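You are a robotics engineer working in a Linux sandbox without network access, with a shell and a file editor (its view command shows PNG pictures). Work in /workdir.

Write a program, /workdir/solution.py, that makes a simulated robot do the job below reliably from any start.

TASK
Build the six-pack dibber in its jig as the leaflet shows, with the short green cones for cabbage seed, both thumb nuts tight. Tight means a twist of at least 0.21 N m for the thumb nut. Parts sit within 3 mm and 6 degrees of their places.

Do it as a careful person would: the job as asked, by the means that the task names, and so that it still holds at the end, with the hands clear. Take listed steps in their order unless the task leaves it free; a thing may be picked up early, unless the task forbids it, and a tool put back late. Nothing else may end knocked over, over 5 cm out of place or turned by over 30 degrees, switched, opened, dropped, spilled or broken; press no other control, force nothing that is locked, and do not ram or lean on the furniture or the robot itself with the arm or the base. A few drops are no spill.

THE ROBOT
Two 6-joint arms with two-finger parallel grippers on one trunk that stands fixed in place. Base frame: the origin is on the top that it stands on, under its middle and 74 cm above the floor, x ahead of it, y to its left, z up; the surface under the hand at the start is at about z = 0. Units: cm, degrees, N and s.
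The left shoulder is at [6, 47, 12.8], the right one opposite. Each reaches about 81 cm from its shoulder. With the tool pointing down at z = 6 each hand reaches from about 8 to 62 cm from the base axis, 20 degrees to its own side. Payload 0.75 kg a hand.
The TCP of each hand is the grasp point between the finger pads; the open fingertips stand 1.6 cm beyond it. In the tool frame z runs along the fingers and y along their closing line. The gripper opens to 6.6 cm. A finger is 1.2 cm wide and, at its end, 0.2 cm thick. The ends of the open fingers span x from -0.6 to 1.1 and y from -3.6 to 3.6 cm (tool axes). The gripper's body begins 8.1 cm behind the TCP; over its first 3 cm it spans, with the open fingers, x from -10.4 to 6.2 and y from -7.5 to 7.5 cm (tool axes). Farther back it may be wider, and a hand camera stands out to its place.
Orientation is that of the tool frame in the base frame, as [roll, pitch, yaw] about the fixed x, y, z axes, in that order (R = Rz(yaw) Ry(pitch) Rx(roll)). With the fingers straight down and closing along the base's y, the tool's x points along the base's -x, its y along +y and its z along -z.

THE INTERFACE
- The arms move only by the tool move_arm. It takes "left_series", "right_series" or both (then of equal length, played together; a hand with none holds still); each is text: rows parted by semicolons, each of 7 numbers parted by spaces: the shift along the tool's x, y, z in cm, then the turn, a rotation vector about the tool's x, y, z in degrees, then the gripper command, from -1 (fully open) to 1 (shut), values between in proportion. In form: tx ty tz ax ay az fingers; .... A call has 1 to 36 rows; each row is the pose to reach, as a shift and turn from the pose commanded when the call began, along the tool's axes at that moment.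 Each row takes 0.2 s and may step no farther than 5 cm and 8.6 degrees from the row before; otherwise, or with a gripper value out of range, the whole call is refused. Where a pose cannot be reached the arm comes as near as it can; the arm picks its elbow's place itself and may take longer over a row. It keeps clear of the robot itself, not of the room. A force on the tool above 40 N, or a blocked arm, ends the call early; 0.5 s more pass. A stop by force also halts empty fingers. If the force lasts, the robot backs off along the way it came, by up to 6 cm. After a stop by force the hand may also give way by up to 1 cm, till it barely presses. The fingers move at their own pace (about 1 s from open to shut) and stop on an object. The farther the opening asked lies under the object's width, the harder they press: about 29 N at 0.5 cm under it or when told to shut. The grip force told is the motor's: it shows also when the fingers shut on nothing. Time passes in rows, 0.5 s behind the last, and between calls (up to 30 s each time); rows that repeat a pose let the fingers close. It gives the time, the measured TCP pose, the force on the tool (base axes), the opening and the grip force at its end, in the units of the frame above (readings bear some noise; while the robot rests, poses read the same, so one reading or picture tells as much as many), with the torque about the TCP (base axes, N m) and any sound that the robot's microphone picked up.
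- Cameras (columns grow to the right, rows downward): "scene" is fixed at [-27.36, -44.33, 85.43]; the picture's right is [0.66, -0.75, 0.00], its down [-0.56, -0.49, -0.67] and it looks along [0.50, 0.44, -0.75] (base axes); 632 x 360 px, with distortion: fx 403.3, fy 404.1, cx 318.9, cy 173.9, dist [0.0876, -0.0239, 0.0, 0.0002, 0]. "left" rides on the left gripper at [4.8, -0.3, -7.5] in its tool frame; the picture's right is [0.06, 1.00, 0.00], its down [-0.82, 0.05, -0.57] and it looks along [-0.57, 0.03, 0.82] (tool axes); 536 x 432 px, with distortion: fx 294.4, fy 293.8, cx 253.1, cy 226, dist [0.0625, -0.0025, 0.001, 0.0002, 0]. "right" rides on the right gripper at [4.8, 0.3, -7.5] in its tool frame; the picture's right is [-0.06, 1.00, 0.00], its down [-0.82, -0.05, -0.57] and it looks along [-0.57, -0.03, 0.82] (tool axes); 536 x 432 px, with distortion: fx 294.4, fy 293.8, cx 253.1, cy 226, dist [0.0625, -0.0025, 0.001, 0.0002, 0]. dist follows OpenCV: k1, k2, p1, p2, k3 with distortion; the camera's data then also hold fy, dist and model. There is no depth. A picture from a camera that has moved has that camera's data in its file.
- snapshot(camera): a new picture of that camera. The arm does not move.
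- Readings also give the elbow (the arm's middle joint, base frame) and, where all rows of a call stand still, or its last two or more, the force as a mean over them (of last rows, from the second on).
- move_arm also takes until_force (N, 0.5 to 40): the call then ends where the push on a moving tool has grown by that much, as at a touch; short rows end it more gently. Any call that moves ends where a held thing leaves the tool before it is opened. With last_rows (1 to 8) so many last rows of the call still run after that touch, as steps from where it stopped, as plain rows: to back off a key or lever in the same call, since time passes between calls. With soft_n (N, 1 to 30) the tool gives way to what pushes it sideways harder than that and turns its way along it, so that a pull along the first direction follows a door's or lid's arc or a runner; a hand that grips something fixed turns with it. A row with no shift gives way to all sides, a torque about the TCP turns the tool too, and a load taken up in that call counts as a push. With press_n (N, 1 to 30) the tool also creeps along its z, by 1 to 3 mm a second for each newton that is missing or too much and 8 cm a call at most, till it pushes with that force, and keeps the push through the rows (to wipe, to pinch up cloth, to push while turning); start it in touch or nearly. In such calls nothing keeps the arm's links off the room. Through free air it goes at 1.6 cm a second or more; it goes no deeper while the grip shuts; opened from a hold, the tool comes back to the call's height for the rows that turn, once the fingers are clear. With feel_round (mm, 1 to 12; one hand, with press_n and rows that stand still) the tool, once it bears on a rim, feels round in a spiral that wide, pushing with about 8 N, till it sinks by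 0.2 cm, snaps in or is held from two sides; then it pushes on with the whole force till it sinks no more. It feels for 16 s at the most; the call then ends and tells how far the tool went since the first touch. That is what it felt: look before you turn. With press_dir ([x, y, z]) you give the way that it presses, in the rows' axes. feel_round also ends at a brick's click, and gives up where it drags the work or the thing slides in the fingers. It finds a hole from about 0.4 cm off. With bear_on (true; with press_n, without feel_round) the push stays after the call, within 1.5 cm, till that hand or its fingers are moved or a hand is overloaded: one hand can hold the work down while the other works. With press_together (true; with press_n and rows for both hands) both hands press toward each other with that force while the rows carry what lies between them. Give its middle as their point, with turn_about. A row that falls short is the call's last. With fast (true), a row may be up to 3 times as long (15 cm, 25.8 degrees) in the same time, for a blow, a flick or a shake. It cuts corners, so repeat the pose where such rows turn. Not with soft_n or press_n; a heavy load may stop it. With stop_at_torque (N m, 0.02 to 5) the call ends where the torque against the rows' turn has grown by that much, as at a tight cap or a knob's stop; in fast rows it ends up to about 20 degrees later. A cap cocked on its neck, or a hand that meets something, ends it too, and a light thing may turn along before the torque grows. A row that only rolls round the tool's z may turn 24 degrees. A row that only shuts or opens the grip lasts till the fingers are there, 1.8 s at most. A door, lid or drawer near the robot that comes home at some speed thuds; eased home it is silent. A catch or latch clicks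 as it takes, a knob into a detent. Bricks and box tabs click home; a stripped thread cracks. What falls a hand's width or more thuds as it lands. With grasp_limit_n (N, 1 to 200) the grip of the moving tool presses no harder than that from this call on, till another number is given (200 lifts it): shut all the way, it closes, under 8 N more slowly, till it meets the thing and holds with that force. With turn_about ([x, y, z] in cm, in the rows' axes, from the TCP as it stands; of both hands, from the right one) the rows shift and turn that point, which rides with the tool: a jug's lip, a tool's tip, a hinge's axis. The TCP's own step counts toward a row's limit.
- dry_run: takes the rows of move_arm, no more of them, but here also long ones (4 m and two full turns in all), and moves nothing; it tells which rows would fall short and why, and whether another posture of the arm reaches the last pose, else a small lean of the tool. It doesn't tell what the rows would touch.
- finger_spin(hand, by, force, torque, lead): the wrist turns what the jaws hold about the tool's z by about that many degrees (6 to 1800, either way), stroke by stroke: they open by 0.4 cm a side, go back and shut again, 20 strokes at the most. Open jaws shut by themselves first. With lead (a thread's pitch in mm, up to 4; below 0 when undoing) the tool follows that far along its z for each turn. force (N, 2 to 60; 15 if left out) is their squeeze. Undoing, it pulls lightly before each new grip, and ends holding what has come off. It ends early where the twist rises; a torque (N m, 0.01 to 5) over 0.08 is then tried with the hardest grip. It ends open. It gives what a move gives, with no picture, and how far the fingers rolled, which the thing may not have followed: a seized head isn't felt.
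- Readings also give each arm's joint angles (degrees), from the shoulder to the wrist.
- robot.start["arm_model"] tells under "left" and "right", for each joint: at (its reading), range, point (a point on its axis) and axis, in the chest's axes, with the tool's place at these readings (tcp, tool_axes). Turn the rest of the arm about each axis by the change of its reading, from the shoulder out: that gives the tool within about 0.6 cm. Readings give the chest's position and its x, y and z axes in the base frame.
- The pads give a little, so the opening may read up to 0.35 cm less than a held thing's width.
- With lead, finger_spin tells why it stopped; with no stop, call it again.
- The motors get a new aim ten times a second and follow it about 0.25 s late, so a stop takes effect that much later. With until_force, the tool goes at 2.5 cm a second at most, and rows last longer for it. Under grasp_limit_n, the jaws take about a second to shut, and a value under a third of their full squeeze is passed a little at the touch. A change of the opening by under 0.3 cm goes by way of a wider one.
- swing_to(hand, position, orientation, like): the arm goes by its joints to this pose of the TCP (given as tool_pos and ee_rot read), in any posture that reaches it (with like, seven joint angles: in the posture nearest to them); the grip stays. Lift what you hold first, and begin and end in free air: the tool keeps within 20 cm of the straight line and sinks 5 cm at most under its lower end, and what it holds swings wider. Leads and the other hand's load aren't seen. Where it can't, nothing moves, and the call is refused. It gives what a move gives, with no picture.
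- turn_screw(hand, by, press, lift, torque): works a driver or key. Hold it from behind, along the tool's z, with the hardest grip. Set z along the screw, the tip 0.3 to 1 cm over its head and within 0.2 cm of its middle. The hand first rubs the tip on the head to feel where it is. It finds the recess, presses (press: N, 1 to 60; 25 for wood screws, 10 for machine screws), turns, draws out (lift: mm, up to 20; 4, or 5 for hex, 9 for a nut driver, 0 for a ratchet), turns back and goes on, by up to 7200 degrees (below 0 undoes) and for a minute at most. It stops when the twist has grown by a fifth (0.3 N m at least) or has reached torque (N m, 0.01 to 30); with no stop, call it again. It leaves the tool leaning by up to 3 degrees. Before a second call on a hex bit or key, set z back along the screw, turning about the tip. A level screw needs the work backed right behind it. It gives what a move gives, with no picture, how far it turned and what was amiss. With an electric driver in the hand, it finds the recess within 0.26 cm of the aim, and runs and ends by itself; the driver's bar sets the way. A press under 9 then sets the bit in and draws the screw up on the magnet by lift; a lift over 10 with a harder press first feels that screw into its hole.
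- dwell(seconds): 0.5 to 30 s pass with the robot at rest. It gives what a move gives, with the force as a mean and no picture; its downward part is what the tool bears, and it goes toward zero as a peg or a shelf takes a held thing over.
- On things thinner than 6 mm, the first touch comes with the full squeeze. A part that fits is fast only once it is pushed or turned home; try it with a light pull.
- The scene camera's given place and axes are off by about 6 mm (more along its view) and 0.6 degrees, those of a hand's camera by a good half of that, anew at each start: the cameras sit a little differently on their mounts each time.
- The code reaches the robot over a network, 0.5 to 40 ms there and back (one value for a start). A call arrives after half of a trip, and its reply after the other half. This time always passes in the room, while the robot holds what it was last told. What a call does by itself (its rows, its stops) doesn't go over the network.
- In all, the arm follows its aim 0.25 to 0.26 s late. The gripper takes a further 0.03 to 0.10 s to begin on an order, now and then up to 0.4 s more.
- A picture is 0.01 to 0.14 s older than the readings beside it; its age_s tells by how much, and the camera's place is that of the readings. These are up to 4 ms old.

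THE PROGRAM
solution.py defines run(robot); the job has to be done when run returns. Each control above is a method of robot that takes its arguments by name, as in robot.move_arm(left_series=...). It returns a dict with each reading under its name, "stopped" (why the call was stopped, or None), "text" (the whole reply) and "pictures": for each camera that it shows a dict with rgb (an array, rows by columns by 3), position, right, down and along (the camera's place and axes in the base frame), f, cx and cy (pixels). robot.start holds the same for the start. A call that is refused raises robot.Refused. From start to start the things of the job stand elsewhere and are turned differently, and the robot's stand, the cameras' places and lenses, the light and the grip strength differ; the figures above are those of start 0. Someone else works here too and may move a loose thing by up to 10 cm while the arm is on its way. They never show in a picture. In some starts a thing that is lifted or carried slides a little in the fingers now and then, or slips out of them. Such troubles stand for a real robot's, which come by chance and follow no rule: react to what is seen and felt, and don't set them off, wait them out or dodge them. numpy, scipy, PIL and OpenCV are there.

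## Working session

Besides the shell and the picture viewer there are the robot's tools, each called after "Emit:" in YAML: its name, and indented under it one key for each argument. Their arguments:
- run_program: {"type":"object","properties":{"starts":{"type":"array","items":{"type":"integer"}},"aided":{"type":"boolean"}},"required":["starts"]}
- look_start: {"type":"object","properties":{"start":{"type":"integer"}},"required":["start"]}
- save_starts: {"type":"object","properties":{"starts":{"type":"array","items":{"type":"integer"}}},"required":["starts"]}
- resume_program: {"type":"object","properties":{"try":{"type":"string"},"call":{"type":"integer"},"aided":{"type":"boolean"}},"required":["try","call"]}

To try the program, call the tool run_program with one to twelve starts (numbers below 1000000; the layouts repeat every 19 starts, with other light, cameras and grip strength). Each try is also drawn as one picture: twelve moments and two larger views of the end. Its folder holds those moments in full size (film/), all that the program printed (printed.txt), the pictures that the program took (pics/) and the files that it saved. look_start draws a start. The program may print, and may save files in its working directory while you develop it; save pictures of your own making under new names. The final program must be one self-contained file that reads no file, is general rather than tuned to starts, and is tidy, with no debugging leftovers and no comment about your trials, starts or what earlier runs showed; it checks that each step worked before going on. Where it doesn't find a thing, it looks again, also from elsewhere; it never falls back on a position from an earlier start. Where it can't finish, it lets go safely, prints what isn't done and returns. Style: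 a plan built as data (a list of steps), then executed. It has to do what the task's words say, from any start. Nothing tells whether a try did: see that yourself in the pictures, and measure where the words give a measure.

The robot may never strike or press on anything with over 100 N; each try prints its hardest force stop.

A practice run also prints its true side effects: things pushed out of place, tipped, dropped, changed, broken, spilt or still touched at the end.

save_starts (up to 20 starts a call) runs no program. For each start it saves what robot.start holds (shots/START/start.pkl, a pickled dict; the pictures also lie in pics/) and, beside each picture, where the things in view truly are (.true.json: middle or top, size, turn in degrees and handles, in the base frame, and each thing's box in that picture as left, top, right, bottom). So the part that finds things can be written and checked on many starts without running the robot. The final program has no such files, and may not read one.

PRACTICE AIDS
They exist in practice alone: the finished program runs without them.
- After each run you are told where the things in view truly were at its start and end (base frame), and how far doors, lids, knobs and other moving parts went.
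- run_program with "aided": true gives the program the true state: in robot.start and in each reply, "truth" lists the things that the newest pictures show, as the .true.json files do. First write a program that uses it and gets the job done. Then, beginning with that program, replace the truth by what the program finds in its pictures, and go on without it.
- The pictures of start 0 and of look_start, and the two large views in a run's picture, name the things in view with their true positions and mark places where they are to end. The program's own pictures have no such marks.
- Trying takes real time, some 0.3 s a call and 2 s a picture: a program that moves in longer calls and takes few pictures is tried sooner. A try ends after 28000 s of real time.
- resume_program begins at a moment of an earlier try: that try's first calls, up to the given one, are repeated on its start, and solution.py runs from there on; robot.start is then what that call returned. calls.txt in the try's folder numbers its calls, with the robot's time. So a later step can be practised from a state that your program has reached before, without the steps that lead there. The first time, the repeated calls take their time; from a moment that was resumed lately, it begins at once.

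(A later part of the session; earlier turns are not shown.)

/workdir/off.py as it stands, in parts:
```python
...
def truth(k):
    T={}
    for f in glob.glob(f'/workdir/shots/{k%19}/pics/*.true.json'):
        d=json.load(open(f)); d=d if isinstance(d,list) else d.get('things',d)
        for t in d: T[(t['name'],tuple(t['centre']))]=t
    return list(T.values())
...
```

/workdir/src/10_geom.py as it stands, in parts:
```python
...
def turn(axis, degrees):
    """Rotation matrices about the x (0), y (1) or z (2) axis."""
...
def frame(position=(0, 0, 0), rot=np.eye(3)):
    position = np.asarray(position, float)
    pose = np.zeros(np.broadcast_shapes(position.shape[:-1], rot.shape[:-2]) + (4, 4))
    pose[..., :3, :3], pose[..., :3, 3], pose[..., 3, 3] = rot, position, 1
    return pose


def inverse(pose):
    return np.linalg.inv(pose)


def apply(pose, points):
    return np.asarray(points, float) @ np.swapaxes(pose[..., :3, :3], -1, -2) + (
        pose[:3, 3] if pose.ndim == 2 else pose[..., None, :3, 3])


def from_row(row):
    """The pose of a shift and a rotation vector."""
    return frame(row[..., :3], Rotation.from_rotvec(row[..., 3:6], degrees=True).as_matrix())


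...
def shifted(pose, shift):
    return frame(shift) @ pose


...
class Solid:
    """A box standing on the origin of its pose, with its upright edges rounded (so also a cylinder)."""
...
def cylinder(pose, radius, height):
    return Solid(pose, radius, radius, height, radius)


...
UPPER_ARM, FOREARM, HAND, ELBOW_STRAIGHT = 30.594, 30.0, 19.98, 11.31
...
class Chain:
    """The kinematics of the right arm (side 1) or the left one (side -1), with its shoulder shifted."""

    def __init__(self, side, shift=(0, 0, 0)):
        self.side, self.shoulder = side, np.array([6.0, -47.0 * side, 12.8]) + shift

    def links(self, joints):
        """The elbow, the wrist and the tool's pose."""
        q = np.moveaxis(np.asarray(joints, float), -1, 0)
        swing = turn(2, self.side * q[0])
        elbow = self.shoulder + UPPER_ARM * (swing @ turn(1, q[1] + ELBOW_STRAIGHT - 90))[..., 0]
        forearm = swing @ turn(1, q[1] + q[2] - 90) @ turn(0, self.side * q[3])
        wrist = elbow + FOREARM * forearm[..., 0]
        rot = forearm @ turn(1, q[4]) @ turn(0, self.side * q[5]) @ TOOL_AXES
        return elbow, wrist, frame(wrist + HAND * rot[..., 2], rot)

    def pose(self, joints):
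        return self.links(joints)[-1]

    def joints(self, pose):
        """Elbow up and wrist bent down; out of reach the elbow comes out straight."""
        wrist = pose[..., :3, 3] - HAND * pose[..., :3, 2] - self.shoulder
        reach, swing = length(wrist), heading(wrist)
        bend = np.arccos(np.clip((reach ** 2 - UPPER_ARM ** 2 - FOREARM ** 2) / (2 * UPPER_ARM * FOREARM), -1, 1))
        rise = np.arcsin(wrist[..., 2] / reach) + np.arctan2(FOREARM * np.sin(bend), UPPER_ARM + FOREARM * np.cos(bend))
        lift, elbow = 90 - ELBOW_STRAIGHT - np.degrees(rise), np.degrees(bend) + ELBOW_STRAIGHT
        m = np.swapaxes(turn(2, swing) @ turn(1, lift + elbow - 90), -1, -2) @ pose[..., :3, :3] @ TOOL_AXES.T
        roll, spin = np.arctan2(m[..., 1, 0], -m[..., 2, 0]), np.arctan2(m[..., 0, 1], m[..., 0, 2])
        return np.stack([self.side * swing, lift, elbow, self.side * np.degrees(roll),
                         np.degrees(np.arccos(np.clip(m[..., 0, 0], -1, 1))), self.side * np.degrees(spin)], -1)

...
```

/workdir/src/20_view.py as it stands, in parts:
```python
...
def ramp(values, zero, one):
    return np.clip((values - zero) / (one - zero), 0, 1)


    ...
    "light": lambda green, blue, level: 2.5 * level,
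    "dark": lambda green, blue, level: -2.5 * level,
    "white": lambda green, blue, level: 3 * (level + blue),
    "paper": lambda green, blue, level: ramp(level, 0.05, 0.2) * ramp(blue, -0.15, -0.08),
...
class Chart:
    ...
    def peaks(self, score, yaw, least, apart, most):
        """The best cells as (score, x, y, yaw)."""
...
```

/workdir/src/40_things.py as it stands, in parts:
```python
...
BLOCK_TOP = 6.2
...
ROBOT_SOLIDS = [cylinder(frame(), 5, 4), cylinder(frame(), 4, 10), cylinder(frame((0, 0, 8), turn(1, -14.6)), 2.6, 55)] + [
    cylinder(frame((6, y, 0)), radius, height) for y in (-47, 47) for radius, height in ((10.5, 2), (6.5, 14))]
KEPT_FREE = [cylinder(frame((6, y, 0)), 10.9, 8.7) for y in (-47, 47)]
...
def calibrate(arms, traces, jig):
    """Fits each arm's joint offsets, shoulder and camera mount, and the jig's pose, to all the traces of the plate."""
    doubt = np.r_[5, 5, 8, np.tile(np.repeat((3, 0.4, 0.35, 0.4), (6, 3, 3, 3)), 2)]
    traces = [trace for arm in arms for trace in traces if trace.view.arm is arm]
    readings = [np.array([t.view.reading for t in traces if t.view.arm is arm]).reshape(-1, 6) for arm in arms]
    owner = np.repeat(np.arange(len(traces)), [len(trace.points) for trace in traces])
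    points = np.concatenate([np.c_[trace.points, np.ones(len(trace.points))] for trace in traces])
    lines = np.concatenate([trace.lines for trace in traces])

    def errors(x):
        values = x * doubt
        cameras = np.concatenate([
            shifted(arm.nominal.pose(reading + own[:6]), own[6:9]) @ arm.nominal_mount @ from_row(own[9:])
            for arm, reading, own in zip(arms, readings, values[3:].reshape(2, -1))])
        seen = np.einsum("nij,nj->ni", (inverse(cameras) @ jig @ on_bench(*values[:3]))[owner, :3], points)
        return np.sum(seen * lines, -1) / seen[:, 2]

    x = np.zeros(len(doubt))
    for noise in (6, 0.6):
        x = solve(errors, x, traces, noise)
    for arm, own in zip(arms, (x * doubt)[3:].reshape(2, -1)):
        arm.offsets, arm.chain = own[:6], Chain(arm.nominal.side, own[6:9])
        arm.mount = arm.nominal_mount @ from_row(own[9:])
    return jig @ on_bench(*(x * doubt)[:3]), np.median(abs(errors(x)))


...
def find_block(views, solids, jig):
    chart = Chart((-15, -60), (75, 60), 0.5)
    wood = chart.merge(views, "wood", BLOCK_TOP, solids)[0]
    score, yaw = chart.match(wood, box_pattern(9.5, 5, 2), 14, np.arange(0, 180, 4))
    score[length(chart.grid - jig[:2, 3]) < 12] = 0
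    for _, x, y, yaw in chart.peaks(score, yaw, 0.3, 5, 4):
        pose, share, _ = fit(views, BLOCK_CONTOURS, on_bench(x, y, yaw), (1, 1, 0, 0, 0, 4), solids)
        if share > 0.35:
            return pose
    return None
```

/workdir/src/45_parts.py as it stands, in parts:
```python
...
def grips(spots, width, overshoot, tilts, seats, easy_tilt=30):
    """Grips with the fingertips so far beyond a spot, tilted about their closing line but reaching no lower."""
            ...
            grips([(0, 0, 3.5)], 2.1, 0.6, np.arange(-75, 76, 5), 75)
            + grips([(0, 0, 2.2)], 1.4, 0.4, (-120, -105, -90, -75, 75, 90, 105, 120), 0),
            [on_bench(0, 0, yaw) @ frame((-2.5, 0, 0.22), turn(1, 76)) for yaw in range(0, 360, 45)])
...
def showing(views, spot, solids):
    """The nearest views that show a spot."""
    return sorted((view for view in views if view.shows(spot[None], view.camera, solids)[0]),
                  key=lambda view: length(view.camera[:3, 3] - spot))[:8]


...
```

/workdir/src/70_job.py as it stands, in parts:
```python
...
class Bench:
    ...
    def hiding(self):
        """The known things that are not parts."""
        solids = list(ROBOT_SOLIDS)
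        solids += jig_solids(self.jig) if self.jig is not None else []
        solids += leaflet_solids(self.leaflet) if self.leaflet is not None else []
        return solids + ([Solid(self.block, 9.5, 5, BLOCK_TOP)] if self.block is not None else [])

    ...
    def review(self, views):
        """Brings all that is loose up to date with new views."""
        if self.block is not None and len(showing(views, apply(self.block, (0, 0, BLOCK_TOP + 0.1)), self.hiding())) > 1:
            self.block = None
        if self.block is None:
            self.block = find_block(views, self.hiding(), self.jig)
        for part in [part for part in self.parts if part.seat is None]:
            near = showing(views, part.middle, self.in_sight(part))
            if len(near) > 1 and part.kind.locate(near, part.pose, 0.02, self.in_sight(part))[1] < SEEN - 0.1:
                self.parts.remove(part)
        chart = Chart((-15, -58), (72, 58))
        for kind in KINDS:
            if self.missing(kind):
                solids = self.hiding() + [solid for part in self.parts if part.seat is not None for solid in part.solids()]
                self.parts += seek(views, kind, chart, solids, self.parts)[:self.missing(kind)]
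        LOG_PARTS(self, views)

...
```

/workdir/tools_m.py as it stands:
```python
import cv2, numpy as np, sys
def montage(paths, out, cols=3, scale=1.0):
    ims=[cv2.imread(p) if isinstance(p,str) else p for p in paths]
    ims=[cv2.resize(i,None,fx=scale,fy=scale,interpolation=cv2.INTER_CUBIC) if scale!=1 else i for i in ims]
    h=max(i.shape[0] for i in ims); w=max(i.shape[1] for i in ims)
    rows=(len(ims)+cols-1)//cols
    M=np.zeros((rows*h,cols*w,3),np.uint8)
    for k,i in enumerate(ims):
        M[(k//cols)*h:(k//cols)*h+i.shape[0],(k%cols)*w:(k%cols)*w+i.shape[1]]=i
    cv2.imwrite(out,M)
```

```bash
cd /workdir; cat src/90_plan.py; cat dev.py x8.py r.py build.sh off.py; cat sh.py t31.py t36.py t30.py; ls runs | tail -30
```

```text
# ---------------------------------------------------------------- the steps

def find_jig(bench):
    if not bench.views:
        for arm in bench.arms:
            arm.reset_aim()
            arm.line(shifted(arm.pose, (-5, 0, 7)), TRAVEL_STEP)
    views = bench.survey()
    bench.views += views
    for arm in bench.arms:
        arm.bench_colour = np.median(np.concatenate([view.rgb[view.clear > 0][::20] for view in views if view.arm is arm]), 0)
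    for view in views:
        found = find_plate(view, bench.jig)
        if found:
            bench.jig = on_bench(*found[0][:2, 3], heading(found[0][:3, 0]))
            bench.plate_traces.append(found[1])
    if len(bench.plate_traces) < 2:
        raise Setback("the dibber plate is not to be seen")
    bench.jig = calibrate(bench.arms, bench.plate_traces, bench.jig)[0]
    bench.leaflet = find_leaflet(bench.views, bench.hiding())
    bench.block = find_block(bench.views, bench.hiding(), bench.jig)


def calibrate_hands(bench):
    for arm in bench.arms[::-1]:
        for joints in bench.viewpoints(arm, apply(bench.jig, corners(4, 2, PLATE_TOP)), (18, 30), 7):
            view, = bench.look_from(arm, [joints])
            bench.views.append(view)
            _, share, (trace,) = fit([view], PLATE_CONTOURS, bench.jig, np.repeat((0.7, 2), 3),
                                     stud_solids(bench.jig), (12, 7, 4, 2, 2))
            found = (bench.jig, trace) if share > 0.6 and trace.sought.sum() > 150 else find_plate(view, bench.jig)
            if found:
                bench.plate_traces.append(found[1])
                bench.jig = calibrate(bench.arms, bench.plate_traces, bench.jig)[0]
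    bench.jig, miss = calibrate(bench.arms, bench.plate_traces, bench.jig)
    LOG_TEXT("calibrated %d %.2f" % (len(bench.plate_traces), miss))
    if miss > 0.6 or min(sum(trace.view.arm is arm for trace in bench.plate_traces) for arm in bench.arms) < 6:
        raise Setback("the hands have not seen the plate well enough")


def find_parts(bench):
    bench.leaflet = None
    bench.leaflet = find_leaflet(bench.views, bench.hiding())
    bench.review(bench.views)
    if bench.leaflet is None or bench.block is None or any(bench.missing(kind) for kind in KINDS):
        bench.views += bench.survey()
        bench.review(bench.views)


def fit_all(bench, kind):
    for _ in range(3 * kind.count + 1):
        if not bench.free_seats(kind):
            return
        if not bench.loose(kind):
            bench.review(bench.survey())
        if not bench.loose(kind):
            raise Setback(f"a {kind.name} is not to be seen")
        dislike = bench.setbacks * bench.rng.random((2, len(kind.turns), len(kind.grips)))
        carry = plan_carry(bench.arms, bench.loose(kind), bench.free_seats(kind), bench.obstacles,
                           lambda: free_rests(kind, bench.obstacles()), dislike)
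        LOG_CARRY(bench, carry)
        carry.part.pose = carry.take
        Hand(bench, carry.part, carry.arm, carry.grip).carry(carry.goal)
        bench.setbacks = 0
    raise Setback(f"a {kind.name} does not get nearer to its place")


def turn_nut(bench, seat, work):
    fit_all(bench, NUT)
    nut, = [part for part in bench.seated(NUT) if part.seat == seat]
    hand = Spinner(bench, nut)
    LOG_CARRY(bench, Carry(hand.arc, nut, hand.arm, hand.grip, nut.pose, seats(bench.jig, NUT)[seat]))
    try:
        hand.approach()
        work(hand)
    finally:
        hand.withdraw(0)


def park(bench):
    for arm in bench.arms:
        bench.drive(arm, PARKED)


Step = namedtuple("Step", "words action arguments tries")
PLAN = [
    Step("find the jig with the dibber plate", find_jig, (), 3),
    Step("calibrate the hands on the plate", calibrate_hands, (), 3),
    Step("find the parts", find_parts, (), 2),
    Step("set the six short green cones in the plate", fit_all, (CONE,), 14),
    Step("lay the keeper plate on the cones", fit_all, (KEEPER,), 8),
    Step("slide the two spacers onto the studs", fit_all, (SPACER,), 10),
    Step("lay the handle on the spacers", fit_all, (HANDLE,), 8),
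    Step("start the two thumb nuts", fit_all, (NUT,), 12),
    Step("run the first thumb nut down", turn_nut, (0, Spinner.run_down), 4),
    Step("run the second thumb nut down", turn_nut, (1, Spinner.run_down), 4),
    Step("tighten the second thumb nut", turn_nut, (1, Spinner.tighten), 3),
    Step("tighten the first thumb nut", turn_nut, (0, Spinner.tighten), 3),
    Step("try the second thumb nut again", turn_nut, (1, Spinner.tighten), 3),
    Step("take the hands clear", park, (), 2),
]


def carry_out(robot, bench, step):
    for bench.setbacks in range(step.tries):
        try:
            step.action(bench, *step.arguments)
            return True
        except (Setback, robot.Refused) as setback:
            print(f"Setback in '{step.words}': {setback}")
    return False


def run(robot):
    bench = Bench(robot)
    for index, step in enumerate(PLAN):
        if not carry_out(robot, bench, step):
            carry_out(robot, bench, PLAN[-1])
            print("Not done: " + "; ".join(step.words for step in PLAN[index:-1] or PLAN[-1:]))
            return
    print("The dibber is built and both thumb nuts are tight.")


# ================= development harness (not part of the final program)
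import pickle, time, traceback
DEBUG = False
np.set_printoptions(precision=2, suppress=True, linewidth=170)


class Tap:
    def __init__(self, robot):
        self.robot, self.start, self.Refused, self.n, self.log, self.truth = robot, robot.start, robot.Refused, 0, [], robot.start.get("truth")

    def __getattr__(self, name):
        def call(**k):
            try: o = getattr(self.robot, name)(**k)
            except self.Refused as e:
                print("  [%d] REFUSED" % self.n, name, e, str(k)[:300]); raise
            self.n += 1
            self.truth = o.get("truth") or self.truth
            self.log.append((name, k, {a: b for a, b in o.items() if a != "pictures"}))
            if o.get("stopped") or "sound" in str(o.get("text", "")).lower():
                print("  [%d] %s: %s" % (self.n, name, o.get("stopped")), [l for l in str(o["text"]).split("\n") if "sound" in l.lower()])
            return o
        return call


class P(pickle.Pickler):
    def persistent_id(self, o):
        if isinstance(o, Tap): return "robot"
        if LIGHT and isinstance(o, View): return "view"
        if isinstance(o, Kind): return "kind%d" % KINDS.index(o)
        for i, s in enumerate(UNSEEN_SOLIDS):
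            if o is s: return "unseen%d" % i

LIGHT = False
def dump(obj, name, light=False):
    global LIGHT; LIGHT = light
    import io, sys, types
    m = sys.modules.setdefault("lib", types.ModuleType("lib"))
    for k, v in globals().items():
        if isinstance(v, type) and v.__module__ in (__name__, "lib", "builtins", "__main__") and k not in ("P", "Tap"):
            try: v.__module__ = "lib"; setattr(m, k, v)
            except Exception: pass
    with open(name, "wb") as f: P(f).dump(obj)

def undump(name, robot=None):
    class U(pickle.Unpickler):
        def persistent_load(self, p): return None if p == "view" else robot if p == "robot" else (KINDS if p[0] == "k" else UNSEEN_SOLIDS)[int(p[-1])]
        def find_class(self, mod, k): return globals()[k] if mod == "lib" else super().find_class(mod, k)
    return U(open(name, "rb")).load()

SHOTS = []; TAP = None; STEP = 0
def LOG(tag, view, kind, pose, share, guess):
    m = frame((0, 0, kind.height / 2))
    SHOTS.append((tag, view, KINDS.index(kind), pose, share, guess, TAP and TAP.n)); print("  ", tag, round(share, 2), to_row(inverse(guess @ m) @ pose @ m))
def LOG_TEXT(t): print("  [%d]" % TAP.n, t)
def LOG_PARTS(b, views):
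    print("  [%d] parts" % (TAP.n if TAP else 0), "leaflet", b.leaflet is not None, "block", b.block is not None and b.block[:2, 3], [(p.kind.name[:6], *p.middle.round(1).tolist(), int(lean(p.pose))) for p in b.parts if p.seat is None])
    SHOTS.append(("review", list(views), [(KINDS.index(p.kind), p.pose, p.seat) for p in b.parts], TAP and TAP.n))
def LOG_CARRY(b, c):
    dump((b, STEP), "b%d.pkl" % TAP.n, True)
    print("[%d]" % TAP.n, c.part.kind.name, c.part.middle, int(lean(c.part.pose)), c.arm.name, "tilt", c.grip.tilt, "cost", round(c.cost, 1), "seat", c.goal.seat, "" if c.goal.seat is not None else c.goal.pose[:3, 3])
def run(robot):
    global TAP, STEP
    TAP = tap = Tap(robot); first = 0; b = None
    try:
        if RESUME:
            got = undump("/workdir/runs/%s/b%d.pkl" % RESUME[:2], tap); tap.n = RESUME[1]
            b, first = got if isinstance(got, tuple) else (got, RESUME[2])
            if not hasattr(b, "rng"): b.rng, b.setbacks = np.random.default_rng(0), 0
            if "left_tool_pos" in robot.start:
                for a in b.arms: a.take(robot.start)
        else:
            b = Bench(tap)
        for STEP in range(first, min(len(PLAN), LAST + 1)):
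            if not carry_out(tap, b, PLAN[STEP]):
                print("GAVE UP", PLAN[STEP].words); break
            dump((b, STEP + 1), "b%d.pkl" % tap.n, True)
        else: print("DONE")
    except Exception: traceback.print_exc()
    print("calls", tap.n, "cpu", round(time.process_time())); dump((b, SHOTS), "job.pkl"); pickle.dump(tap.log, open("log.pkl", "wb"))
RESUME=None; LAST=99
#!/bin/bash
# build.sh [dev file]: concatenates src/*.py (+ dev file) into solution.py; lib.py is the same without the dev file
cd /workdir; cat src/*.py > lib.py; cat lib.py $@ > solution.py
# offline helpers: from off import *
import sys, json, glob, os
src=''.join(open(f).read() for f in sorted(glob.glob('/workdir/src/*.py')))+open('/workdir/dev.py').read()
exec(compile(src,'lib.py','exec'))
from tools_m import montage
def load(run,name='job.pkl'): return undump(glob.glob(f'/workdir/runs/{run}*')[0]+'/'+name if not os.path.isdir(f'/workdir/runs/{run}') else f'/workdir/runs/{run}/{name}')
def logof(run): return pickle.load(open(f'/workdir/runs/{run}/log.pkl','rb'))
def truth(k):
    T={}
    for f in glob.glob(f'/workdir/shots/{k%19}/pics/*.true.json'):
        d=json.load(open(f)); d=d if isinstance(d,list) else d.get('things',d)
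        for t in d: T[(t['name'],tuple(t['centre']))]=t
    return list(T.values())
def colour_chart(views,chart,z,solids=()):
    pts=np.dstack([chart.grid,np.full(chart.grid.shape[:2],z)]); tot=0; W=0
    for v in views:
        cam=v.camera; sh=v.shows(pts.reshape(-1,3),cam,solids).reshape(pts.shape[:2]); d=length(pts-cam[:3,3]); w=sh*((cam[2,3]-z)/d)**3*np.minimum(35/d,1.3)**2
        tot=tot+w[...,None]*v.colours(v.pixels(pts,cam))/v.arm.bench_colour*[140,130,115]; W=W+w
    return (tot/np.maximum(W,.02)[...,None]).clip(0,255).astype(np.uint8)[::-1,::-1,::-1].copy()
def grey(a): return cv2.cvtColor((np.clip(a,0,1)*255).astype(np.uint8)[::-1,::-1].copy(),cv2.COLOR_GRAY2BGR)
def draw(view,contours=(),pose=None,trace=None,scale=1,crop=None,gam=.8):
    im=cv2.resize((255*(view.rgb[...,::-1]/255.)**gam).astype(np.uint8),None,fx=scale,fy=scale,interpolation=cv2.INTER_CUBIC); cam=view.camera; U=[]
    for _,c,loc,_ in (view.outlines(contours,inverse(pose)@cam) if contours else []):
        if len(loc):
            u=(view.pixels(apply(pose,loc),cam)+.5)*scale-.5; U.append(u)
            for p in u: cv2.circle(im,tuple((p*16).round().astype(int)),8,(0,0,255),-1,cv2.LINE_AA,4)
    if crop:
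        c=(np.concatenate(U).mean(0) if U else np.array(im.shape[1::-1])/2).astype(int); im=cv2.copyMakeBorder(im,crop,crop,crop,crop,0); c=c.clip(0,np.array(im.shape[1::-1])-2*crop)
        im=im[c[1]:c[1]+2*crop,c[0]:c[0]+2*crop]
    return im

def old(run):
    j=load(run)
    for a in j.arms:
        if not hasattr(a,'nominal'): a.chain=a.nominal=Chain(a.side)
    j.jig,m=calibrate(j.arms,j.plate_traces,j.jig); j.block=None; j.block=find_block(j.views,j.hiding(),j.jig)
    return j
# sh.py run:call[:tag] ...  -> montage of logged fits (first shot at/after that call)
from off import *
ims=[]; cache={}
crop=int(os.environ.get('CROP',150)); scale=float(os.environ.get('SCALE',2))
for a in sys.argv[1:]:
    r,c,*t=a.split(':'); 
    if r not in cache: cache[r]=load(r)
    b,S=cache[r]
    s=[s for s in S if s[0]!='review' and s[6]>=int(c) and (not t or s[0]==t[0])][0]
    tag,v,k,pose,share,guess,n=s
    im=draw(v,KINDS[k].contours,pose,scale=scale,crop=crop); cv2.putText(im,'%s %d %s %.2f'%(r[-7:],n,tag,share),(4,14),0,.45,(0,255,255),1); ims.append(im)
n=int(os.environ.get('COLS',4)); ims+=[0*ims[0]]*(-len(ims)%n)
cv2.imwrite('v.png',np.vstack([np.hstack(ims[i:i+n]) for i in range(0,len(ims),n)]))
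from off import *
b,S=load(sys.argv[1]); L=logof(sys.argv[1]); lo,hi=int(sys.argv[2]),int(sys.argv[3])
for s in S:
    if s[0]=='review' or not lo<=s[6]<=hi: continue
    tag,v,k,pose,share,guess,n=s; kind=KINDS[k]; T=L[n-1][2].get('truth') or []
    m=kind.middle(pose); T=[t for t in T if kind.name in t['name']]
    t=min(T,key=lambda t:length(np.array(t['centre'])-m)) if T else None
    print(n,tag,round(share,2),m,'yaw %.1f lean %.1f'%(heading(pose[:3,0]),lean(pose)),t and (t['centre'],t['yaw'],t.get('tilt')), t and (m-t['centre']))
print(b.jig[:3,3],heading(b.jig[:3,0]))
from off import *
L=logof(sys.argv[1]); name=sys.argv[2]; b,S=load(sys.argv[1])
for i in range(int(sys.argv[3]),int(sys.argv[4])):
    n,k,o=L[i-1]
    if n!='move_arm': continue
    h='left' if 'left_series' in k else 'right'; r=np.array(k[h+'_series'].split(';')[-1].split(),float); T=o.get('truth') or []
    a=b.arms[h=='right']; a.take(o)
    f=lambda nm:[(t['centre'],t['yaw'],t.get('tilt')) for t in T if nm in t['name'] and length(np.array(t['centre'][:2])-a.pose[:2,3])<12]
    print(i,h[0],len(k[h+'_series'].split(';')),'%.2f'%length(r[:3]),a.pose[:3,3],np.round(o[h+'_wrist_force']).astype(int),o[h+'_width'],f(name),f('dibber plate'))
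from off import *
L=logof(sys.argv[1]); a,b=int(sys.argv[2]),int(sys.argv[3]); hand=None
last=None
for i,(name,k,o) in enumerate(L[a:b],a+1):
    if name!='move_arm': continue
    hand='left' if 'left_series' in k else 'right'
    rows=k[hand+'_series'].split(';'); r=np.array(rows[-1].split(),float)
    R=Rotation.from_euler('xyz',o[hand+'_ee_rot'],degrees=True).as_matrix(); p=np.array(o[hand+'_tool_pos'])
    nuts=[t for t in o.get('truth',[]) if t['name']=='thumb nut' and length(np.array(t['centre'][:2])-p[:2])<4]
    if len(rows)==1: 
        print(' %.2f'%(-R[:,2]@o[hand+'_wrist_torque']),end=''); continue
    print('\n%d %s roll %4.0f g%.1f w%.2f F%s T%s'%(i,hand[0],r[5],r[6],o[hand+'_width'],np.round(o[hand+'_wrist_force']).astype(int),np.round(o[hand+'_wrist_torque'],2)),[(t['centre'],t['yaw'],t.get('tilt')) for t in nuts],'tw %.2f'%(-R[:,2]@o[hand+'_wrist_torque']),end='')
003_start0
003_start10
003_start13
004_start13
005_start13
005_start19
005_start8
006_start19
007_start3
007_start8
008_start0
009_start0
010_start0
011_start0
012_start0
013_start0
014_start0
015_start0
016_start0
017_start0
018_start0
019_start0
020_start0
021_start0
022_start1
022_start13
022_start14
022_start2
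022_start3
022_start4
```

```bash
cd /workdir; cp -r src src_022; grep -E "spin|tight|thumb" runs/022_start2/printed.txt | cut -c1-110 | head -120; cat t37.py | head -60; cat t41.py
```

```text
  [69] parts leaflet True block [28.2  16.95] [('short ', 42.5, -5.7, 1.9, 0), ('short ', 37.9, 8.5, 1.9, 0), 
  [146] parts leaflet True block [28.18 16.93] [('short ', 37.9, 8.5, 1.9, 0), ('short ', 20.0, -6.9, 2.0, 0),
  [208] parts leaflet True block [28.21 16.97] [('short ', 37.9, 8.5, 1.9, 0), ('keeper', 22.1, -41.6, 0.5, 0)
  [311] parts leaflet True block [28.21 16.97] [('spacer', 28.0, -28.7, 1.9, 0), ('spacer', 11.6, -21.4, 2.1, 
[421] thumb nut [18.96  1.96  0.97] 0 right tilt 0 cost 0.0 seat 0 
[444] thumb nut [ 21.18 -24.97   0.85] 0 right tilt 0 cost 0.0 seat 1 
[466] thumb nut [ 30.28 -17.4   15.55] 0 right tilt 0 cost 315.0 seat 0 
  [476] spin 160 0.08 z 14.65 [ 30.59 -17.31  16.47]
  [477] spin 315 0.07 z 14.65 [ 30.41 -17.65  16.44]
  [485] spin 160 0.07 z 14.54 [ 30.63 -17.21  16.52]
  [486] spin 315 0.10 z 14.54 [ 30.4  -17.79  16.42]
  [497] spin 160 0.07 z 14.43 [ 30.61 -17.2   16.47]
  [498] spin 315 0.05 z 14.43 [ 30.38 -17.76  16.35]
  [507] spin 160 0.10 z 14.32 [ 30.63 -17.25  16.26]
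  [511] spin 315 0.08 z 14.32 [ 30.33 -17.73  16.2 ]
  [519] spin 160 0.12 z 14.21 [ 30.67 -17.23  16.16]
[524] thumb nut [30.21 -2.6  15.55] 0 right tilt 0 cost 330.0 seat 1 
  [534] spin 160 0.06 z 14.65 [30.48 -2.45 16.45]
  [535] spin 320 -0.01 z 14.65 [30.36 -2.84 16.42]
  [536] spin 330 0.05 z 14.65 [30.31 -2.83 16.38]
  [551] spin 160 0.06 z 14.54 [30.47 -2.53 16.37]
  [552] spin 320 0.04 z 14.54 [30.39 -2.8  16.31]
  [553] spin 330 0.06 z 14.54 [30.36 -2.93 16.34]
  [562] spin 160 0.08 z 14.42 [30.38 -2.54 16.52]
  [563] spin 320 0.04 z 14.42 [30.36 -2.76 16.46]
  [564] spin 330 0.09 z 14.42 [30.32 -2.82 16.45]
  [576] spin 160 0.02 z 14.31 [30.4  -2.46 16.41]
  [577] spin 320 0.02 z 14.31 [30.4  -2.72 16.29]
  [578] spin 330 0.01 z 14.31 [30.35 -2.81 16.28]
  [587] spin 160 0.06 z 14.19 [30.42 -2.51 16.16]
  [588] spin 320 0.08 z 14.19 [30.39 -2.73 16.09]
  [589] spin 330 0.06 z 14.19 [30.36 -2.87 16.07]
  [600] spin 160 0.06 z 14.08 [30.3  -2.56 16.15]
  [601] spin 320 0.11 z 14.08 [30.34 -2.76 16.06]
  [605] spin 330 0.11 z 14.08 [30.28 -2.8  16.02]
[610] thumb nut [30.47 -2.54 14.98] 0 right tilt 0 cost 75.0 seat 1 
  [624] tight 4 0.08 w 3.08
  [628] tight 16 0.10 w 3.08
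  [632] tight 28 0.12 w 3.08
  [636] tight 39 0.14 w 3.08
  [640] tight 49 0.15 w 3.08
  [652] tight 9 0.23 w 3.00
  [656] tight 13 0.20 w 3.00
  [660] tight 19 0.22 w 3.00
  [664] tight 23 0.25 w 3.00
  [668] tight 26 0.25 w 3.00
  [672] tight 29 0.27 w 3.00
  [676] tight 32 0.28 w 3.00
  [680] tight 35 0.26 w 3.00
  [684] tight 38 0.31 w 3.00
[686] thumb nut [ 30.46 -17.4   15.11] 0 right tilt 0 cost 315.0 seat 0 
  [698] tight 4 0.05 w 3.04
  [702] tight 16 0.06 w 3.04
  [706] tight 28 0.01 w 3.04
  [710] tight 40 0.07 w 3.04
  [714] tight 52 0.03 w 3.04
  [725] tight 12 0.12 w 3.08
  [729] tight 23 0.09 w 3.08
  [733] tight 35 0.09 w 3.08
  [737] tight 47 0.11 w 3.08
  [747] tight 11 0.12 w 3.00
  [751] tight 23 0.07 w 3.00
  [755] tight 35 0.13 w 3.00
  [759] tight 45 0.09 w 3.00
  [769] tight 12 0.11 w 3.08
  [773] tight 24 0.13 w 3.08
  [777] tight 34 0.09 w 3.08
  [781] tight 46 0.10 w 3.08
  [791] tight 12 0.09 w 3.00
  [795] tight 24 0.12 w 3.00
  [799] tight 35 0.11 w 3.00
  [803] tight 47 0.14 w 3.00
  [813] tight 9 0.14 w 3.08
  [817] tight 19 0.18 w 3.08
  [821] tight 26 0.20 w 3.08
  [825] tight 32 0.17 w 3.08
  [829] tight 41 0.20 w 3.08
  [833] tight 46 0.16 w 3.08
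  [845] tight 8 0.20 w 3.00
  [849] tight 14 0.20 w 3.00
  [853] tight 20 0.23 w 3.00
  [857] tight 24 0.22 w 3.00
  [861] tight 28 0.19 w 3.00
  [865] tight 35 0.24 w 3.00
  [869] tight 38 0.22 w 3.00
  [873] tight 43 0.23 w 3.00
  [877] tight 47 0.26 w 3.00
  [887] tight 3 0.21 w 3.08
  [891] tight 8 0.21 w 3.08
  [895] tight 13 0.24 w 3.08
  [899] tight 16 0.25 w 3.08
  [903] tight 19 0.26 w 3.08
  [907] tight 22 0.26 w 3.08
  [911] tight 25 0.24 w 3.08
  [915] tight 29 0.26 w 3.08
  [919] tight 32 0.27 w 3.08
  [923] tight 35 0.27 w 3.08
  [927] tight 38 0.25 w 3.08
  [931] tight 41 0.27 w 3.08
  [935] tight 44 0.29 w 3.08
[937] thumb nut [30.38 -2.89 14.96] 0 right tilt 0 cost 75.0 seat 1 
  [950] tight 4 0.26 w 3.00
  [954] tight 7 0.32 w 3.00
from off import *
def torques(ch,q):
    elbow,wrist,tool=ch.links(q); tcp=tool[...,:3,3]; out=unit((wrist-ch.shoulder)*(1,1,0)); o=[np.sum((p-ch.shoulder)*out,-1)/100 for p in (elbow,wrist,tcp)]
    s=ch.sag(q); t=np.zeros(q.shape); t[...,1]=s[...,1]; t[...,2]=s[...,2]; t[...,3]=s[...,3]
    ax=unit(np.cross(wrist-elbow,tcp-wrist)); t[...,4]=0.025*np.sum(np.cross(tcp-wrist,UP)*ax,-1); return t
def cal(b,traces,mode,extra=()):
    d1=np.r_[np.repeat((3,.4,.35,.4),(6,3,3,3)),np.array([0,1,1,1,1,0])*(1. if 'f' in mode else 0),np.ones(12)*(.5 if 'e' in mode else 0),np.ones(8)*(.3 if 'a' in mode else 0)]
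    doubt=np.r_[5,5,8,d1,d1,np.tile((.1,.1,.3),len(extra))]; N=len(d1); T=list(traces)+list(extra)
    own=np.repeat(np.arange(len(T)),[len(t.points) for t in T]); P=np.concatenate([np.c_[t.points,np.ones(len(t.points))] for t in T]); Ln=np.concatenate([t.lines for t in T])
    def cams(v,views):
        C=np.zeros((len(views),4,4))
        for k,a in enumerate(b.arms):
            i=[n for n,w in enumerate(views) if w.arm is a]
            if not i: continue
            o=v[3+k*N:3+(k+1)*N]; r=np.array([views[n].reading for n in i]); q=r+o[:6]+o[15:21]*torques(a.nominal,r)+o[21:27]*np.sin(np.radians(r))+o[27:33]*np.cos(np.radians(r))
            C[i]=shifted(frame(a.nominal.shoulder)@from_row(np.r_[0,0,0,o[33:35],0])@frame(-a.nominal.shoulder)@a.nominal.pose(q),o[6:9])@a.nominal_mount@from_row(o[9:15])
        return C
    def errors(x):
        v=x*doubt; J=np.array([b.jig@on_bench(*v[:3])]*len(T))
        for k in range(len(extra)): J[len(traces)+k]=J[0]@on_bench(*v[3+2*N+3*k:6+2*N+3*k])
        s=np.einsum('nij,nj->ni',(inverse(cams(v,[t.view for t in T]))@J)[own,:3],P); return np.sum(s*Ln,-1)/s[:,2]
    x=np.zeros(len(doubt))
    for noise in (6,.6): x=solve(errors,x,T,noise)
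    v=x*doubt; return v,np.median(abs(errors(x))),lambda views:cams(v,views),N
for r in sys.argv[1:]:
    b,S=load(r); j0=b.jig=calibrate(b.arms,b.plate_traces,b.jig)[0]; done=set(); W=[]
    for s in S:
        if s[0]!='placed' or s[2]!=0 or s[4]<.6: continue
        tag,v,k,pose,share,guess,n=s; done.add(tuple(guess[:2,3].round()))
        sol=stud_solids(j0)+[x for h in HOLES if any(length(apply(j0,(*h,0))[:2]-d)<1.5 for d in done) for x in CONE.solids(j0@frame((*h,2.7)))]
        p6,sh6,(t,)=fit([v],PLATE_CONTOURS,j0,(.5,.5,.5,2,2,1),sol)
        if sh6>.7 and len(t.points)>120: W.append((t,inverse(p6)@v.camera))
    for mode,ex in (('',0),('f',0),('a',0),('fa',0),('e',0),('',1),('f',1),('fa',1),('e',1)):
        v,m,cams,N=cal(b,b.plate_traces,mode,[w[0] for w in W] if ex else ()); J=b.jig@on_bench(*v[:3])
        E=np.array([to_row(inverse(J@frame((0,0,5.7)))@c@inverse(w[1])@frame((0,0,5.7))) for c,w in zip(cams([w[0].view for w in W]),W)])
        print(r[-7:],'%-3s'%mode,ex,'med %.3f'%m,'rms',np.sqrt((E**2).mean(0)),'flex',v[3+16:3+20],v[3+N+16:3+N+20],'shift',v[9:12],v[9+N:12+N],'tilt',v[36:38],v[36+N:38+N])
from off import *
import off
b,S=load('022_start1'); p=b.loose(CONE)[0]; print(apply(inverse(b.jig),p.middle),(inverse(b.jig)@p.pose)[:3,2], b.jig[:3,0])
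for play in (1,.7,.5):
  for spot,w,over in ((3.5,2.1,.6),(3.5,2.1,.2),(2.2,1.4,.4),(2.2,1.4,.15)):
    G=grips([(0,0,spot)],w,over,np.arange(-135,136,15),75); tools=(p.pose@CONE.turns)[:,None]@np.array([g.tool for g in G])
    T=np.array([tools,shifted(tools,3*UP),tools@frame(-2.3*UP),tools@frame(-7*UP)])
    c=strain(b.arms[1],T,hand_spheres(w+play),b.obstacles(p)); sp=hand_spheres(w+play)
    j=b.arms[1].chain.joints(T); ok=within_limits(j).all(0); r=room(b.arms[1].chain,j[:,ok],sp,b.obstacles(p)).min((0,2)); k=r.argmax()
    print(play,spot,over,np.isfinite(c).sum(),'best room %.2f'%r[k],'tilt',G[np.argwhere(ok)[k][1]].tilt,'turn',np.argwhere(ok)[k][0]*15)
R=[s for s in S if s[0]=='review'][0][1]; V=showing(R,p.middle,b.hiding())[:4]
def wire(v):
    im=draw(v,CONE.contours,p.pose,scale=3); 
    for x in (-8.3,8.3):
        for u in v.pixels(apply(b.jig@frame((x,0,0)),corners(2,5.4,1,5.5)),v.camera): cv2.circle(im,tuple(((u+.5)*3).astype(int)),3,(255,255,0),-1)
    c=((v.pixels(p.middle[None],v.camera)[0]+.5)*3).astype(int)+200; im=cv2.copyMakeBorder(im,200,200,200,200,0); return im[c[1]-200:c[1]+200,c[0]-200:c[0]+200]
cv2.imwrite('v.png',np.hstack([wire(v) for v in V]))
```

```bash
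cd /workdir; python - <<'EOF'
import re
def sub(f,a,b,n=1):
    s=open('src/'+f).read(); assert s.count(a)>=1,(f,a); open('src/'+f,'w').write(s.replace(a,b,n))
# 1 base tilt
sub('10_geom.py','''    """The kinematics of the right arm (side 1) or the left one (side -1), with its shoulder shifted."""

    def __init__(self, side, shift=(0, 0, 0)):
        self.side, self.shoulder = side, np.array([6.0, -47.0 * side, 12.8]) + shift
''','''    """The kinematics of the right arm (side 1) or the left one (side -1), its shoulder shifted and tilted by an error."""

    def __init__(self, side, error=np.zeros(6)):
        self.side, self.base = side, frame((6.0, -47.0 * side, 12.8)) @ from_row(error)
        self.shoulder = self.base[:3, 3]
''')
sub('10_geom.py','swing = turn(2, self.side * q[0])','swing = self.base[:3, :3] @ turn(2, self.side * q[0])')
sub('10_geom.py','''        wrist = pose[..., :3, 3] - HAND * pose[..., :3, 2] - self.shoulder
''','''        pose = inverse(self.base) @ pose
        wrist = pose[..., :3, 3] - HAND * pose[..., :3, 2]
''')
sub('40_things.py','np.repeat((3, 0.4, 0.35, 0.4), (6, 3, 3, 3))','np.repeat((3, 0.4, 0, 0.35, 0.4), (6, 5, 1, 3, 3))')
sub('40_things.py','shifted(arm.nominal.pose(reading + own[:6]), own[6:9]) @ arm.nominal_mount @ from_row(own[9:])','Chain(arm.nominal.side, own[6:12]).pose(reading + own[:6]) @ arm.nominal_mount @ from_row(own[12:])')
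sub('40_things.py','own[6:9])\n        arm.mount = arm.nominal_mount @ from_row(own[9:])','own[6:12])\n        arm.mount = arm.nominal_mount @ from_row(own[12:])')
# 6
sub('40_things.py','chart.peaks(score, yaw, 0.3, 5, 4)','chart.peaks(score, yaw, 0.3, 5, 12)')
sub('40_things.py','''    cylinder(frame((6, y, 0)), radius, height) for y in (-47, 47) for radius, height in ((10.5, 2), (6.5, 14))]''',
'''    solid for foot in (frame((6, -47, 0)), frame((6, 47, 0)))
    for solid in (cylinder(foot, 10.5, 0.5), cylinder(foot, 6.5, 14), Solid(foot @ frame((-10, 0, 0)), 9, 6.5, 6))]''')
sub('70_job.py','''        if self.block is not None and len(showing(views, apply(self.block, (0, 0, BLOCK_TOP + 0.1)), self.hiding())) > 1:
            self.block = None
        if self.block is None:
            self.block = find_block(views, self.hiding(), self.jig)
''','''        if self.block is None or len(showing(views, apply(self.block, (0, 0, BLOCK_TOP + 0.1)), self.hiding())) > 1:
            known, self.block = self.block, None
            found = find_block(views, self.hiding(), self.jig)
            self.block = known if found is None else found
''')
# 4
sub('20_view.py','''    "dark": lambda green, blue, level: -2.5 * level,
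''','''    "dark": lambda green, blue, level: 2 * ramp(green + blue, 0.03, 0.2) - level,
''')
# 7
sub('45_parts.py','grips([(0, 0, 2.2)], 1.4, 0.4,','grips([(0, 0, 2.2)], 1.4, 0.18,')
EOF
cat >> off.py <<'EOF'

_undump=undump
def undump(name,robot=None):
    o=_undump(name,robot); b=o[0] if isinstance(o,tuple) else o
    for a in getattr(b,'arms',[]):
        for c in (a.chain,a.nominal):
            if not hasattr(c,'base'): c.base=frame(c.shoulder)
    return o
EOF
grep -n '"dark"' src/*.py; cat t42.py; cat runs/022_start2/printed.txt | cut -c1-200 | sed -n 1,75p
```

```text
src/20_view.py:22:    "dark": lambda green, blue, level: 2 * ramp(green + blue, 0.03, 0.2) - level,
src/45_parts.py:100:           [Contour("body", np.r_[ring(1.56, 0.65), ring(1.53, 1.75)], "dark"), Contour("hole", ring(0.39, 1.8), "light")],
from off import *
import off
D=[]
for r in ('021_start0','022_start2','022_start3','022_start4'):
    b,S=load(r); D+=[(r,s,b) for s in S if s[0] in('before','held','placed') and s[2]==4]
def ev(name):
    out={}
    for r,(tag,v,k,pose,share,guess,n),b in D:
        p,s=NUT.fit([v],pose,(.1,.1,.05,0,0,0),jig_solids(b.jig) if pose[2,3]<5 else ())
        out.setdefault(tag+('' if tag!='placed' else str(share>.55)),[]).append(s)
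    print(name,{k:np.percentile(v,(0,20,50,100)) for k,v in out.items()})
ev('old')
for a,c,lo,hi in ((2.5,1.5,.05,.2),(1.5,1.5,.05,.2),(2.5,3,.0,.25),(1,2,.03,.2)):
    SHADES['dark']=lambda g,bl,l:-a*l+c*ramp(g+bl,lo,hi); ev((a,c,lo,hi))
r,(tag,v,k,pose,share,guess,n),b=[d for d in D if d[0]=='022_start4' and d[1][6]==627][0]
for rad in (1.0,1.3,1.45,1.55,1.65,1.8,2.1,2.6):
    c=v.colours(v.pixels(apply(pose,ring(rad,1.8)),v.camera)[None])[0].mean(0); l=np.log((c+4)/(v.arm.bench_colour+4)); print(rad,c,np.array([l[1]-l[0],l[2]-l[1],l.mean()]))
  [69] calibrated 21 0.16
  [69] parts leaflet True block [28.2  16.95] [('short ', 42.5, -5.7, 1.9, 0), ('short ', 37.9, 8.5, 1.9, 0), ('short ', 15.2, 6.4, 2.0, 0), ('short ', 20.0, -6.9, 2.0, 0), ('short ', 34.3, 28.7, 1.9,
[69] short cone [42.53 -5.7   1.9 ] 0 right tilt -5 cost 0.0 seat 2 
   before 1.0 [-0.03 -0.05  0.    0.    0.    0.  ]
   held 0.97 [-0.09  0.06  0.   -0.    0.   -0.  ]
   held 0.97 [0.02 0.   0.   0.   0.   0.  ]
   held 1.0 [ 0.    0.01 -0.   -0.   -0.    0.  ]
   held 0.84 [-0.01 -0.01 -0.    0.    0.    0.  ]
  [89] down 2.2 lag -0.06
   held 0.95 [-0.01  0.01  0.    0.   -0.   -0.  ]
  [91] down 0.4 lag -0.01
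   placed 0.96 [ 0.04 -0.06 -0.14  0.1   0.03  0.  ]
[94] short cone [15.21  6.39  2.02] 0 right tilt -5 cost 0.1 seat 4 
   before 0.98 [0.02 0.   0.   0.   0.   0.  ]
   held 0.97 [-0.03  0.05  0.    0.   -0.    0.  ]
   held 1.0 [-0.   -0.01  0.   -0.   -0.   -0.  ]
   held 0.94 [-0.   -0.01  0.   -0.    0.    0.  ]
   held 0.97 [-0.    0.02 -0.    0.   -0.    0.  ]
  [113] down 2.2 lag -0.27
   held 1.0 [ 0.01  0.01 -0.    0.   -0.    0.  ]
  [115] down 0.4 lag -0.09
   placed 1.0 [ 0.09 -0.   -0.07  0.04  0.09  0.  ]
[118] short cone [26.03  3.21  0.69] 0 right tilt 0 cost 0.2 seat 0 
   before 0.79 [0.03 0.01 0.   0.   0.   0.  ]
   held 0.52 [ 0.06  0.07 -0.   -0.   -0.    0.  ]
   slid 0.8 [  0.3   -0.08  -0.32   0.43 -13.76   0.04]
   held 0.87 [ 0.17  0.11  0.   -0.    0.    0.  ]
   slid 0.88 [ 0.03  0.13  0.57 -0.15  2.63  0.  ]
  [128] the short cone sits badly in the fingers
   placed 0.0 [0. 0. 0. 0. 0. 0.]
   placed 0.0 [-0. -0.  0.  0.  0.  0.]
   placed 0.0 [0. 0. 0. 0. 0. 0.]
   placed 0.0 [-0.  0.  0.  0.  0.  0.]
  [146] parts leaflet True block [28.18 16.93] [('short ', 37.9, 8.5, 1.9, 0), ('short ', 20.0, -6.9, 2.0, 0), ('short ', 34.3, 28.7, 1.9, 0), ('keeper', 22.1, -41.6, 0.5, 0), ('spacer', 28.0, -28.7, 
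Setback in 'set the six short green cones in the plate': the short cone sits badly in the fingers
[146] short cone [20.04 -6.88  1.98] 0 right tilt 0 cost 0.0 seat 0 
   before 0.93 [ 0.03 -0.02  0.    0.    0.    0.  ]
   held 0.97 [ 0.04  0.07  0.    0.    0.   -0.  ]
   held 1.0 [ 0.    0.01  0.   -0.   -0.   -0.  ]
   held 0.58 [0.   0.01 0.   0.   0.   0.  ]
   slid 0.63 [ 0.02  0.03 -0.05  2.36  0.81 -0.  ]
   held 0.75 [-0. -0. -0.  0.  0. -0.]
  [163] down 2.2 lag 0.09
   held 1.0 [-0.   -0.01  0.    0.   -0.   -0.  ]
  [165] down 0.4 lag 0.02
   placed 1.0 [ 0.08 -0.11 -0.14 -0.06  0.07  0.  ]
[168] short cone [34.34 28.71  1.94] 0 left tilt -25 cost 0.7 seat 5 
   before 0.92 [ 0.08 -0.04  0.    0.    0.    0.  ]
   held 1.0 [-0.02 -0.04  0.   -0.   -0.   -0.  ]
   held 1.0 [-0.01  0.01  0.    0.    0.    0.  ]
   held 0.98 [-0.03  0.01 -0.    0.    0.   -0.  ]
   held 0.56 [ 0.24 -0.01  0.   -0.   -0.   -0.  ]
   slid 0.8 [-0.37 -0.03  0.48  0.53  6.28  0.05]
  [190] down 2.2 lag 0.41
   held 0.25 [ 0.    0.07  0.12 -0.   -0.    0.  ]
   slid 0.25 [-0.21  0.23  0.01  0.06 -8.12  0.  ]
  [192] the short cone sits badly in the fingers
   placed 0.0 [ 0.  0.  0.  0.  0. -0.]
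   placed 0.25 [-0.1   0.03  0.6  -0.03  0.02  0.  ]
   placed 0.0 [ 0.  0.  0.  0.  0. -0.]
  [208] parts leaflet True block [28.21 16.97] [('short ', 37.9, 8.5, 1.9, 0), ('keeper', 22.1, -41.6, 0.5, 0), ('spacer', 28.0, -28.7, 1.9, 0), ('spacer', 11.6, -21.4, 2.1, 0), ('handle', 37.1, -48.2
Setback in 'set the six short green cones in the plate': the short cone sits badly in the fingers
[208] short cone [34.18 28.79  1.92] 0 left tilt 20 cost 0.8 seat 5 
   before 0.93 [ 0.02 -0.05  0.    0.    0.    0.  ]
   held 1.0 [ 0.   -0.01 -0.    0.   -0.    0.  ]
   held 1.0 [-0.01 -0.01 -0.   -0.    0.   -0.  ]
   held 1.0 [-0.01 -0.04  0.   -0.   -0.   -0.  ]
   held 1.0 [ 0.02  0.02 -0.   -0.   -0.    0.  ]
  [230] down 2.2 lag 0.22
   held 0.94 [-0.  0. -0.  0. -0. -0.]
  [232] down 0.4 lag 0.28
   placed 1.0 [-0.01 -0.03 -0.04  0.07 -0.01 -0.  ]
[235] short cone [37.89  8.46  1.91] 0 left tilt -15 cost 1.0 seat 3 
   before 0.89 [0.02 0.01 0.   0.   0.   0.  ]
   held 0.9 [-0.05 -0.02  0.    0.   -0.    0.  ]
```

```bash
cd /workdir; cat runs/022_start2/printed.txt | grep -E "^\[|parts|Setback" | cut -c1-420 | head -40; python sh.py 022_start2:118:before 022_start2:118:held 022_start2:118:slid 022_start2:127:slid; python -c "
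from off import *
for t in truth(2): print(t['name'],t['centre'],t.get('tilt'))"
```

```text
  [69] parts leaflet True block [28.2  16.95] [('short ', 42.5, -5.7, 1.9, 0), ('short ', 37.9, 8.5, 1.9, 0), ('short ', 15.2, 6.4, 2.0, 0), ('short ', 20.0, -6.9, 2.0, 0), ('short ', 34.3, 28.7, 1.9, 0), ('short ', 26.0, 3.2, 0.7, 0), ('keeper', 22.1, -41.6, 0.5, 0), ('spacer', 28.0, -28.7, 1.9, 0), ('spacer', 11.6, -21.4, 2.1, 0), ('handle', 37.1, -48.2, 0.9, 0), ('thumb ', 19.0, 2.0, 1.0, 0), ('thumb ', 21.2, -25.
[69] short cone [42.53 -5.7   1.9 ] 0 right tilt -5 cost 0.0 seat 2 
[94] short cone [15.21  6.39  2.02] 0 right tilt -5 cost 0.1 seat 4 
[118] short cone [26.03  3.21  0.69] 0 right tilt 0 cost 0.2 seat 0 
  [146] parts leaflet True block [28.18 16.93] [('short ', 37.9, 8.5, 1.9, 0), ('short ', 20.0, -6.9, 2.0, 0), ('short ', 34.3, 28.7, 1.9, 0), ('keeper', 22.1, -41.6, 0.5, 0), ('spacer', 28.0, -28.7, 1.9, 0), ('spacer', 11.6, -21.4, 2.1, 0), ('handle', 37.1, -48.2, 0.9, 0), ('thumb ', 19.0, 2.0, 1.0, 0), ('thumb ', 21.2, -25.0, 0.9, 0), ('short ', 26.1, 4.4, 1.4, 49)]
Setback in 'set the six short green cones in the plate': the short cone sits badly in the fingers
[146] short cone [20.04 -6.88  1.98] 0 right tilt 0 cost 0.0 seat 0 
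[168] short cone [34.34 28.71  1.94] 0 left tilt -25 cost 0.7 seat 5 
  [208] parts leaflet True block [28.21 16.97] [('short ', 37.9, 8.5, 1.9, 0), ('keeper', 22.1, -41.6, 0.5, 0), ('spacer', 28.0, -28.7, 1.9, 0), ('spacer', 11.6, -21.4, 2.1, 0), ('handle', 37.1, -48.2, 0.9, 0), ('thumb ', 19.0, 2.0, 1.0, 0), ('thumb ', 21.2, -25.0, 0.9, 0), ('short ', 26.1, 4.4, 1.4, 49), ('short ', 34.2, 28.8, 1.9, 0)]
Setback in 'set the six short green cones in the plate': the short cone sits badly in the fingers
[208] short cone [34.18 28.79  1.92] 0 left tilt 20 cost 0.8 seat 5 
[235] short cone [37.89  8.46  1.91] 0 left tilt -15 cost 1.0 seat 3 
[265] short cone [26.1   4.38  1.36] 49 right tilt 40 cost 1.9 seat 1 
[293] keeper plate [ 22.12 -41.56   0.54] 0 right tilt 5 cost 1.0 seat 0 
  [311] parts leaflet True block [28.21 16.97] [('spacer', 28.0, -28.7, 1.9, 0), ('spacer', 11.6, -21.4, 2.1, 0), ('handle', 37.1, -48.2, 0.9, 0), ('thumb ', 19.0, 2.0, 1.0, 0), ('thumb ', 21.2, -25.0, 0.9, 0), ('keeper', 22.2, -41.5, 0.6, 0)]
Setback in 'lay the keeper plate on the cones': the hand met something
[311] keeper plate [ 22.16 -41.54   0.57] 0 right tilt 10 cost 1.8 seat 0 
[352] spacer [ 28.   -28.67   1.88] 0 right tilt 0 cost 0.0 seat 0 
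[377] spacer [ 11.58 -21.39   2.05] 0 right tilt 0 cost 0.0 seat 1 
[399] handle [ 37.13 -48.21   0.85] 0 right tilt 0 cost 0.0 seat 0 
[421] thumb nut [18.96  1.96  0.97] 0 right tilt 0 cost 0.0 seat 0 
[444] thumb nut [ 21.18 -24.97   0.85] 0 right tilt 0 cost 0.0 seat 1 
[466] thumb nut [ 30.28 -17.4   15.55] 0 right tilt 0 cost 315.0 seat 0 
[524] thumb nut [30.21 -2.6  15.55] 0 right tilt 0 cost 330.0 seat 1 
[610] thumb nut [30.47 -2.54 14.98] 0 right tilt 0 cost 75.0 seat 1 
[686] thumb nut [ 30.46 -17.4   15.11] 0 right tilt 0 cost 315.0 seat 0 
[937] thumb nut [30.38 -2.89 14.96] 0 right tilt 0 cost 75.0 seat 1 
short cone [37.7, 8.5, 2.0] 0
short cone [15.0, 6.5, 2.0] 0
short cone [25.8, 4.4, 1.4] 51
short cone [34.2, 28.7, 2.0] 0
short cone [42.3, -5.7, 2.0] 0
short cone [19.8, -6.8, 2.0] 0
keeper plate [21.8, -41.4, 0.6] 0
dibber handle [36.7, -48.2, 1.0] 0
spacer [11.3, -21.3, 2.0] 0
thumb nut [18.7, 2.1, 0.9] 0
thumb nut [20.9, -24.9, 0.9] 0
dibber plate [30.0, -10.0, 9.7] 0
long cone [25.6, 19.3, 4.1] 0
cone block [28.0, 17.0, 3.1] 0
long cone [30.4, 23.9, 4.1] 0
leaflet [57.6, -9.7, 13.3] 0
```

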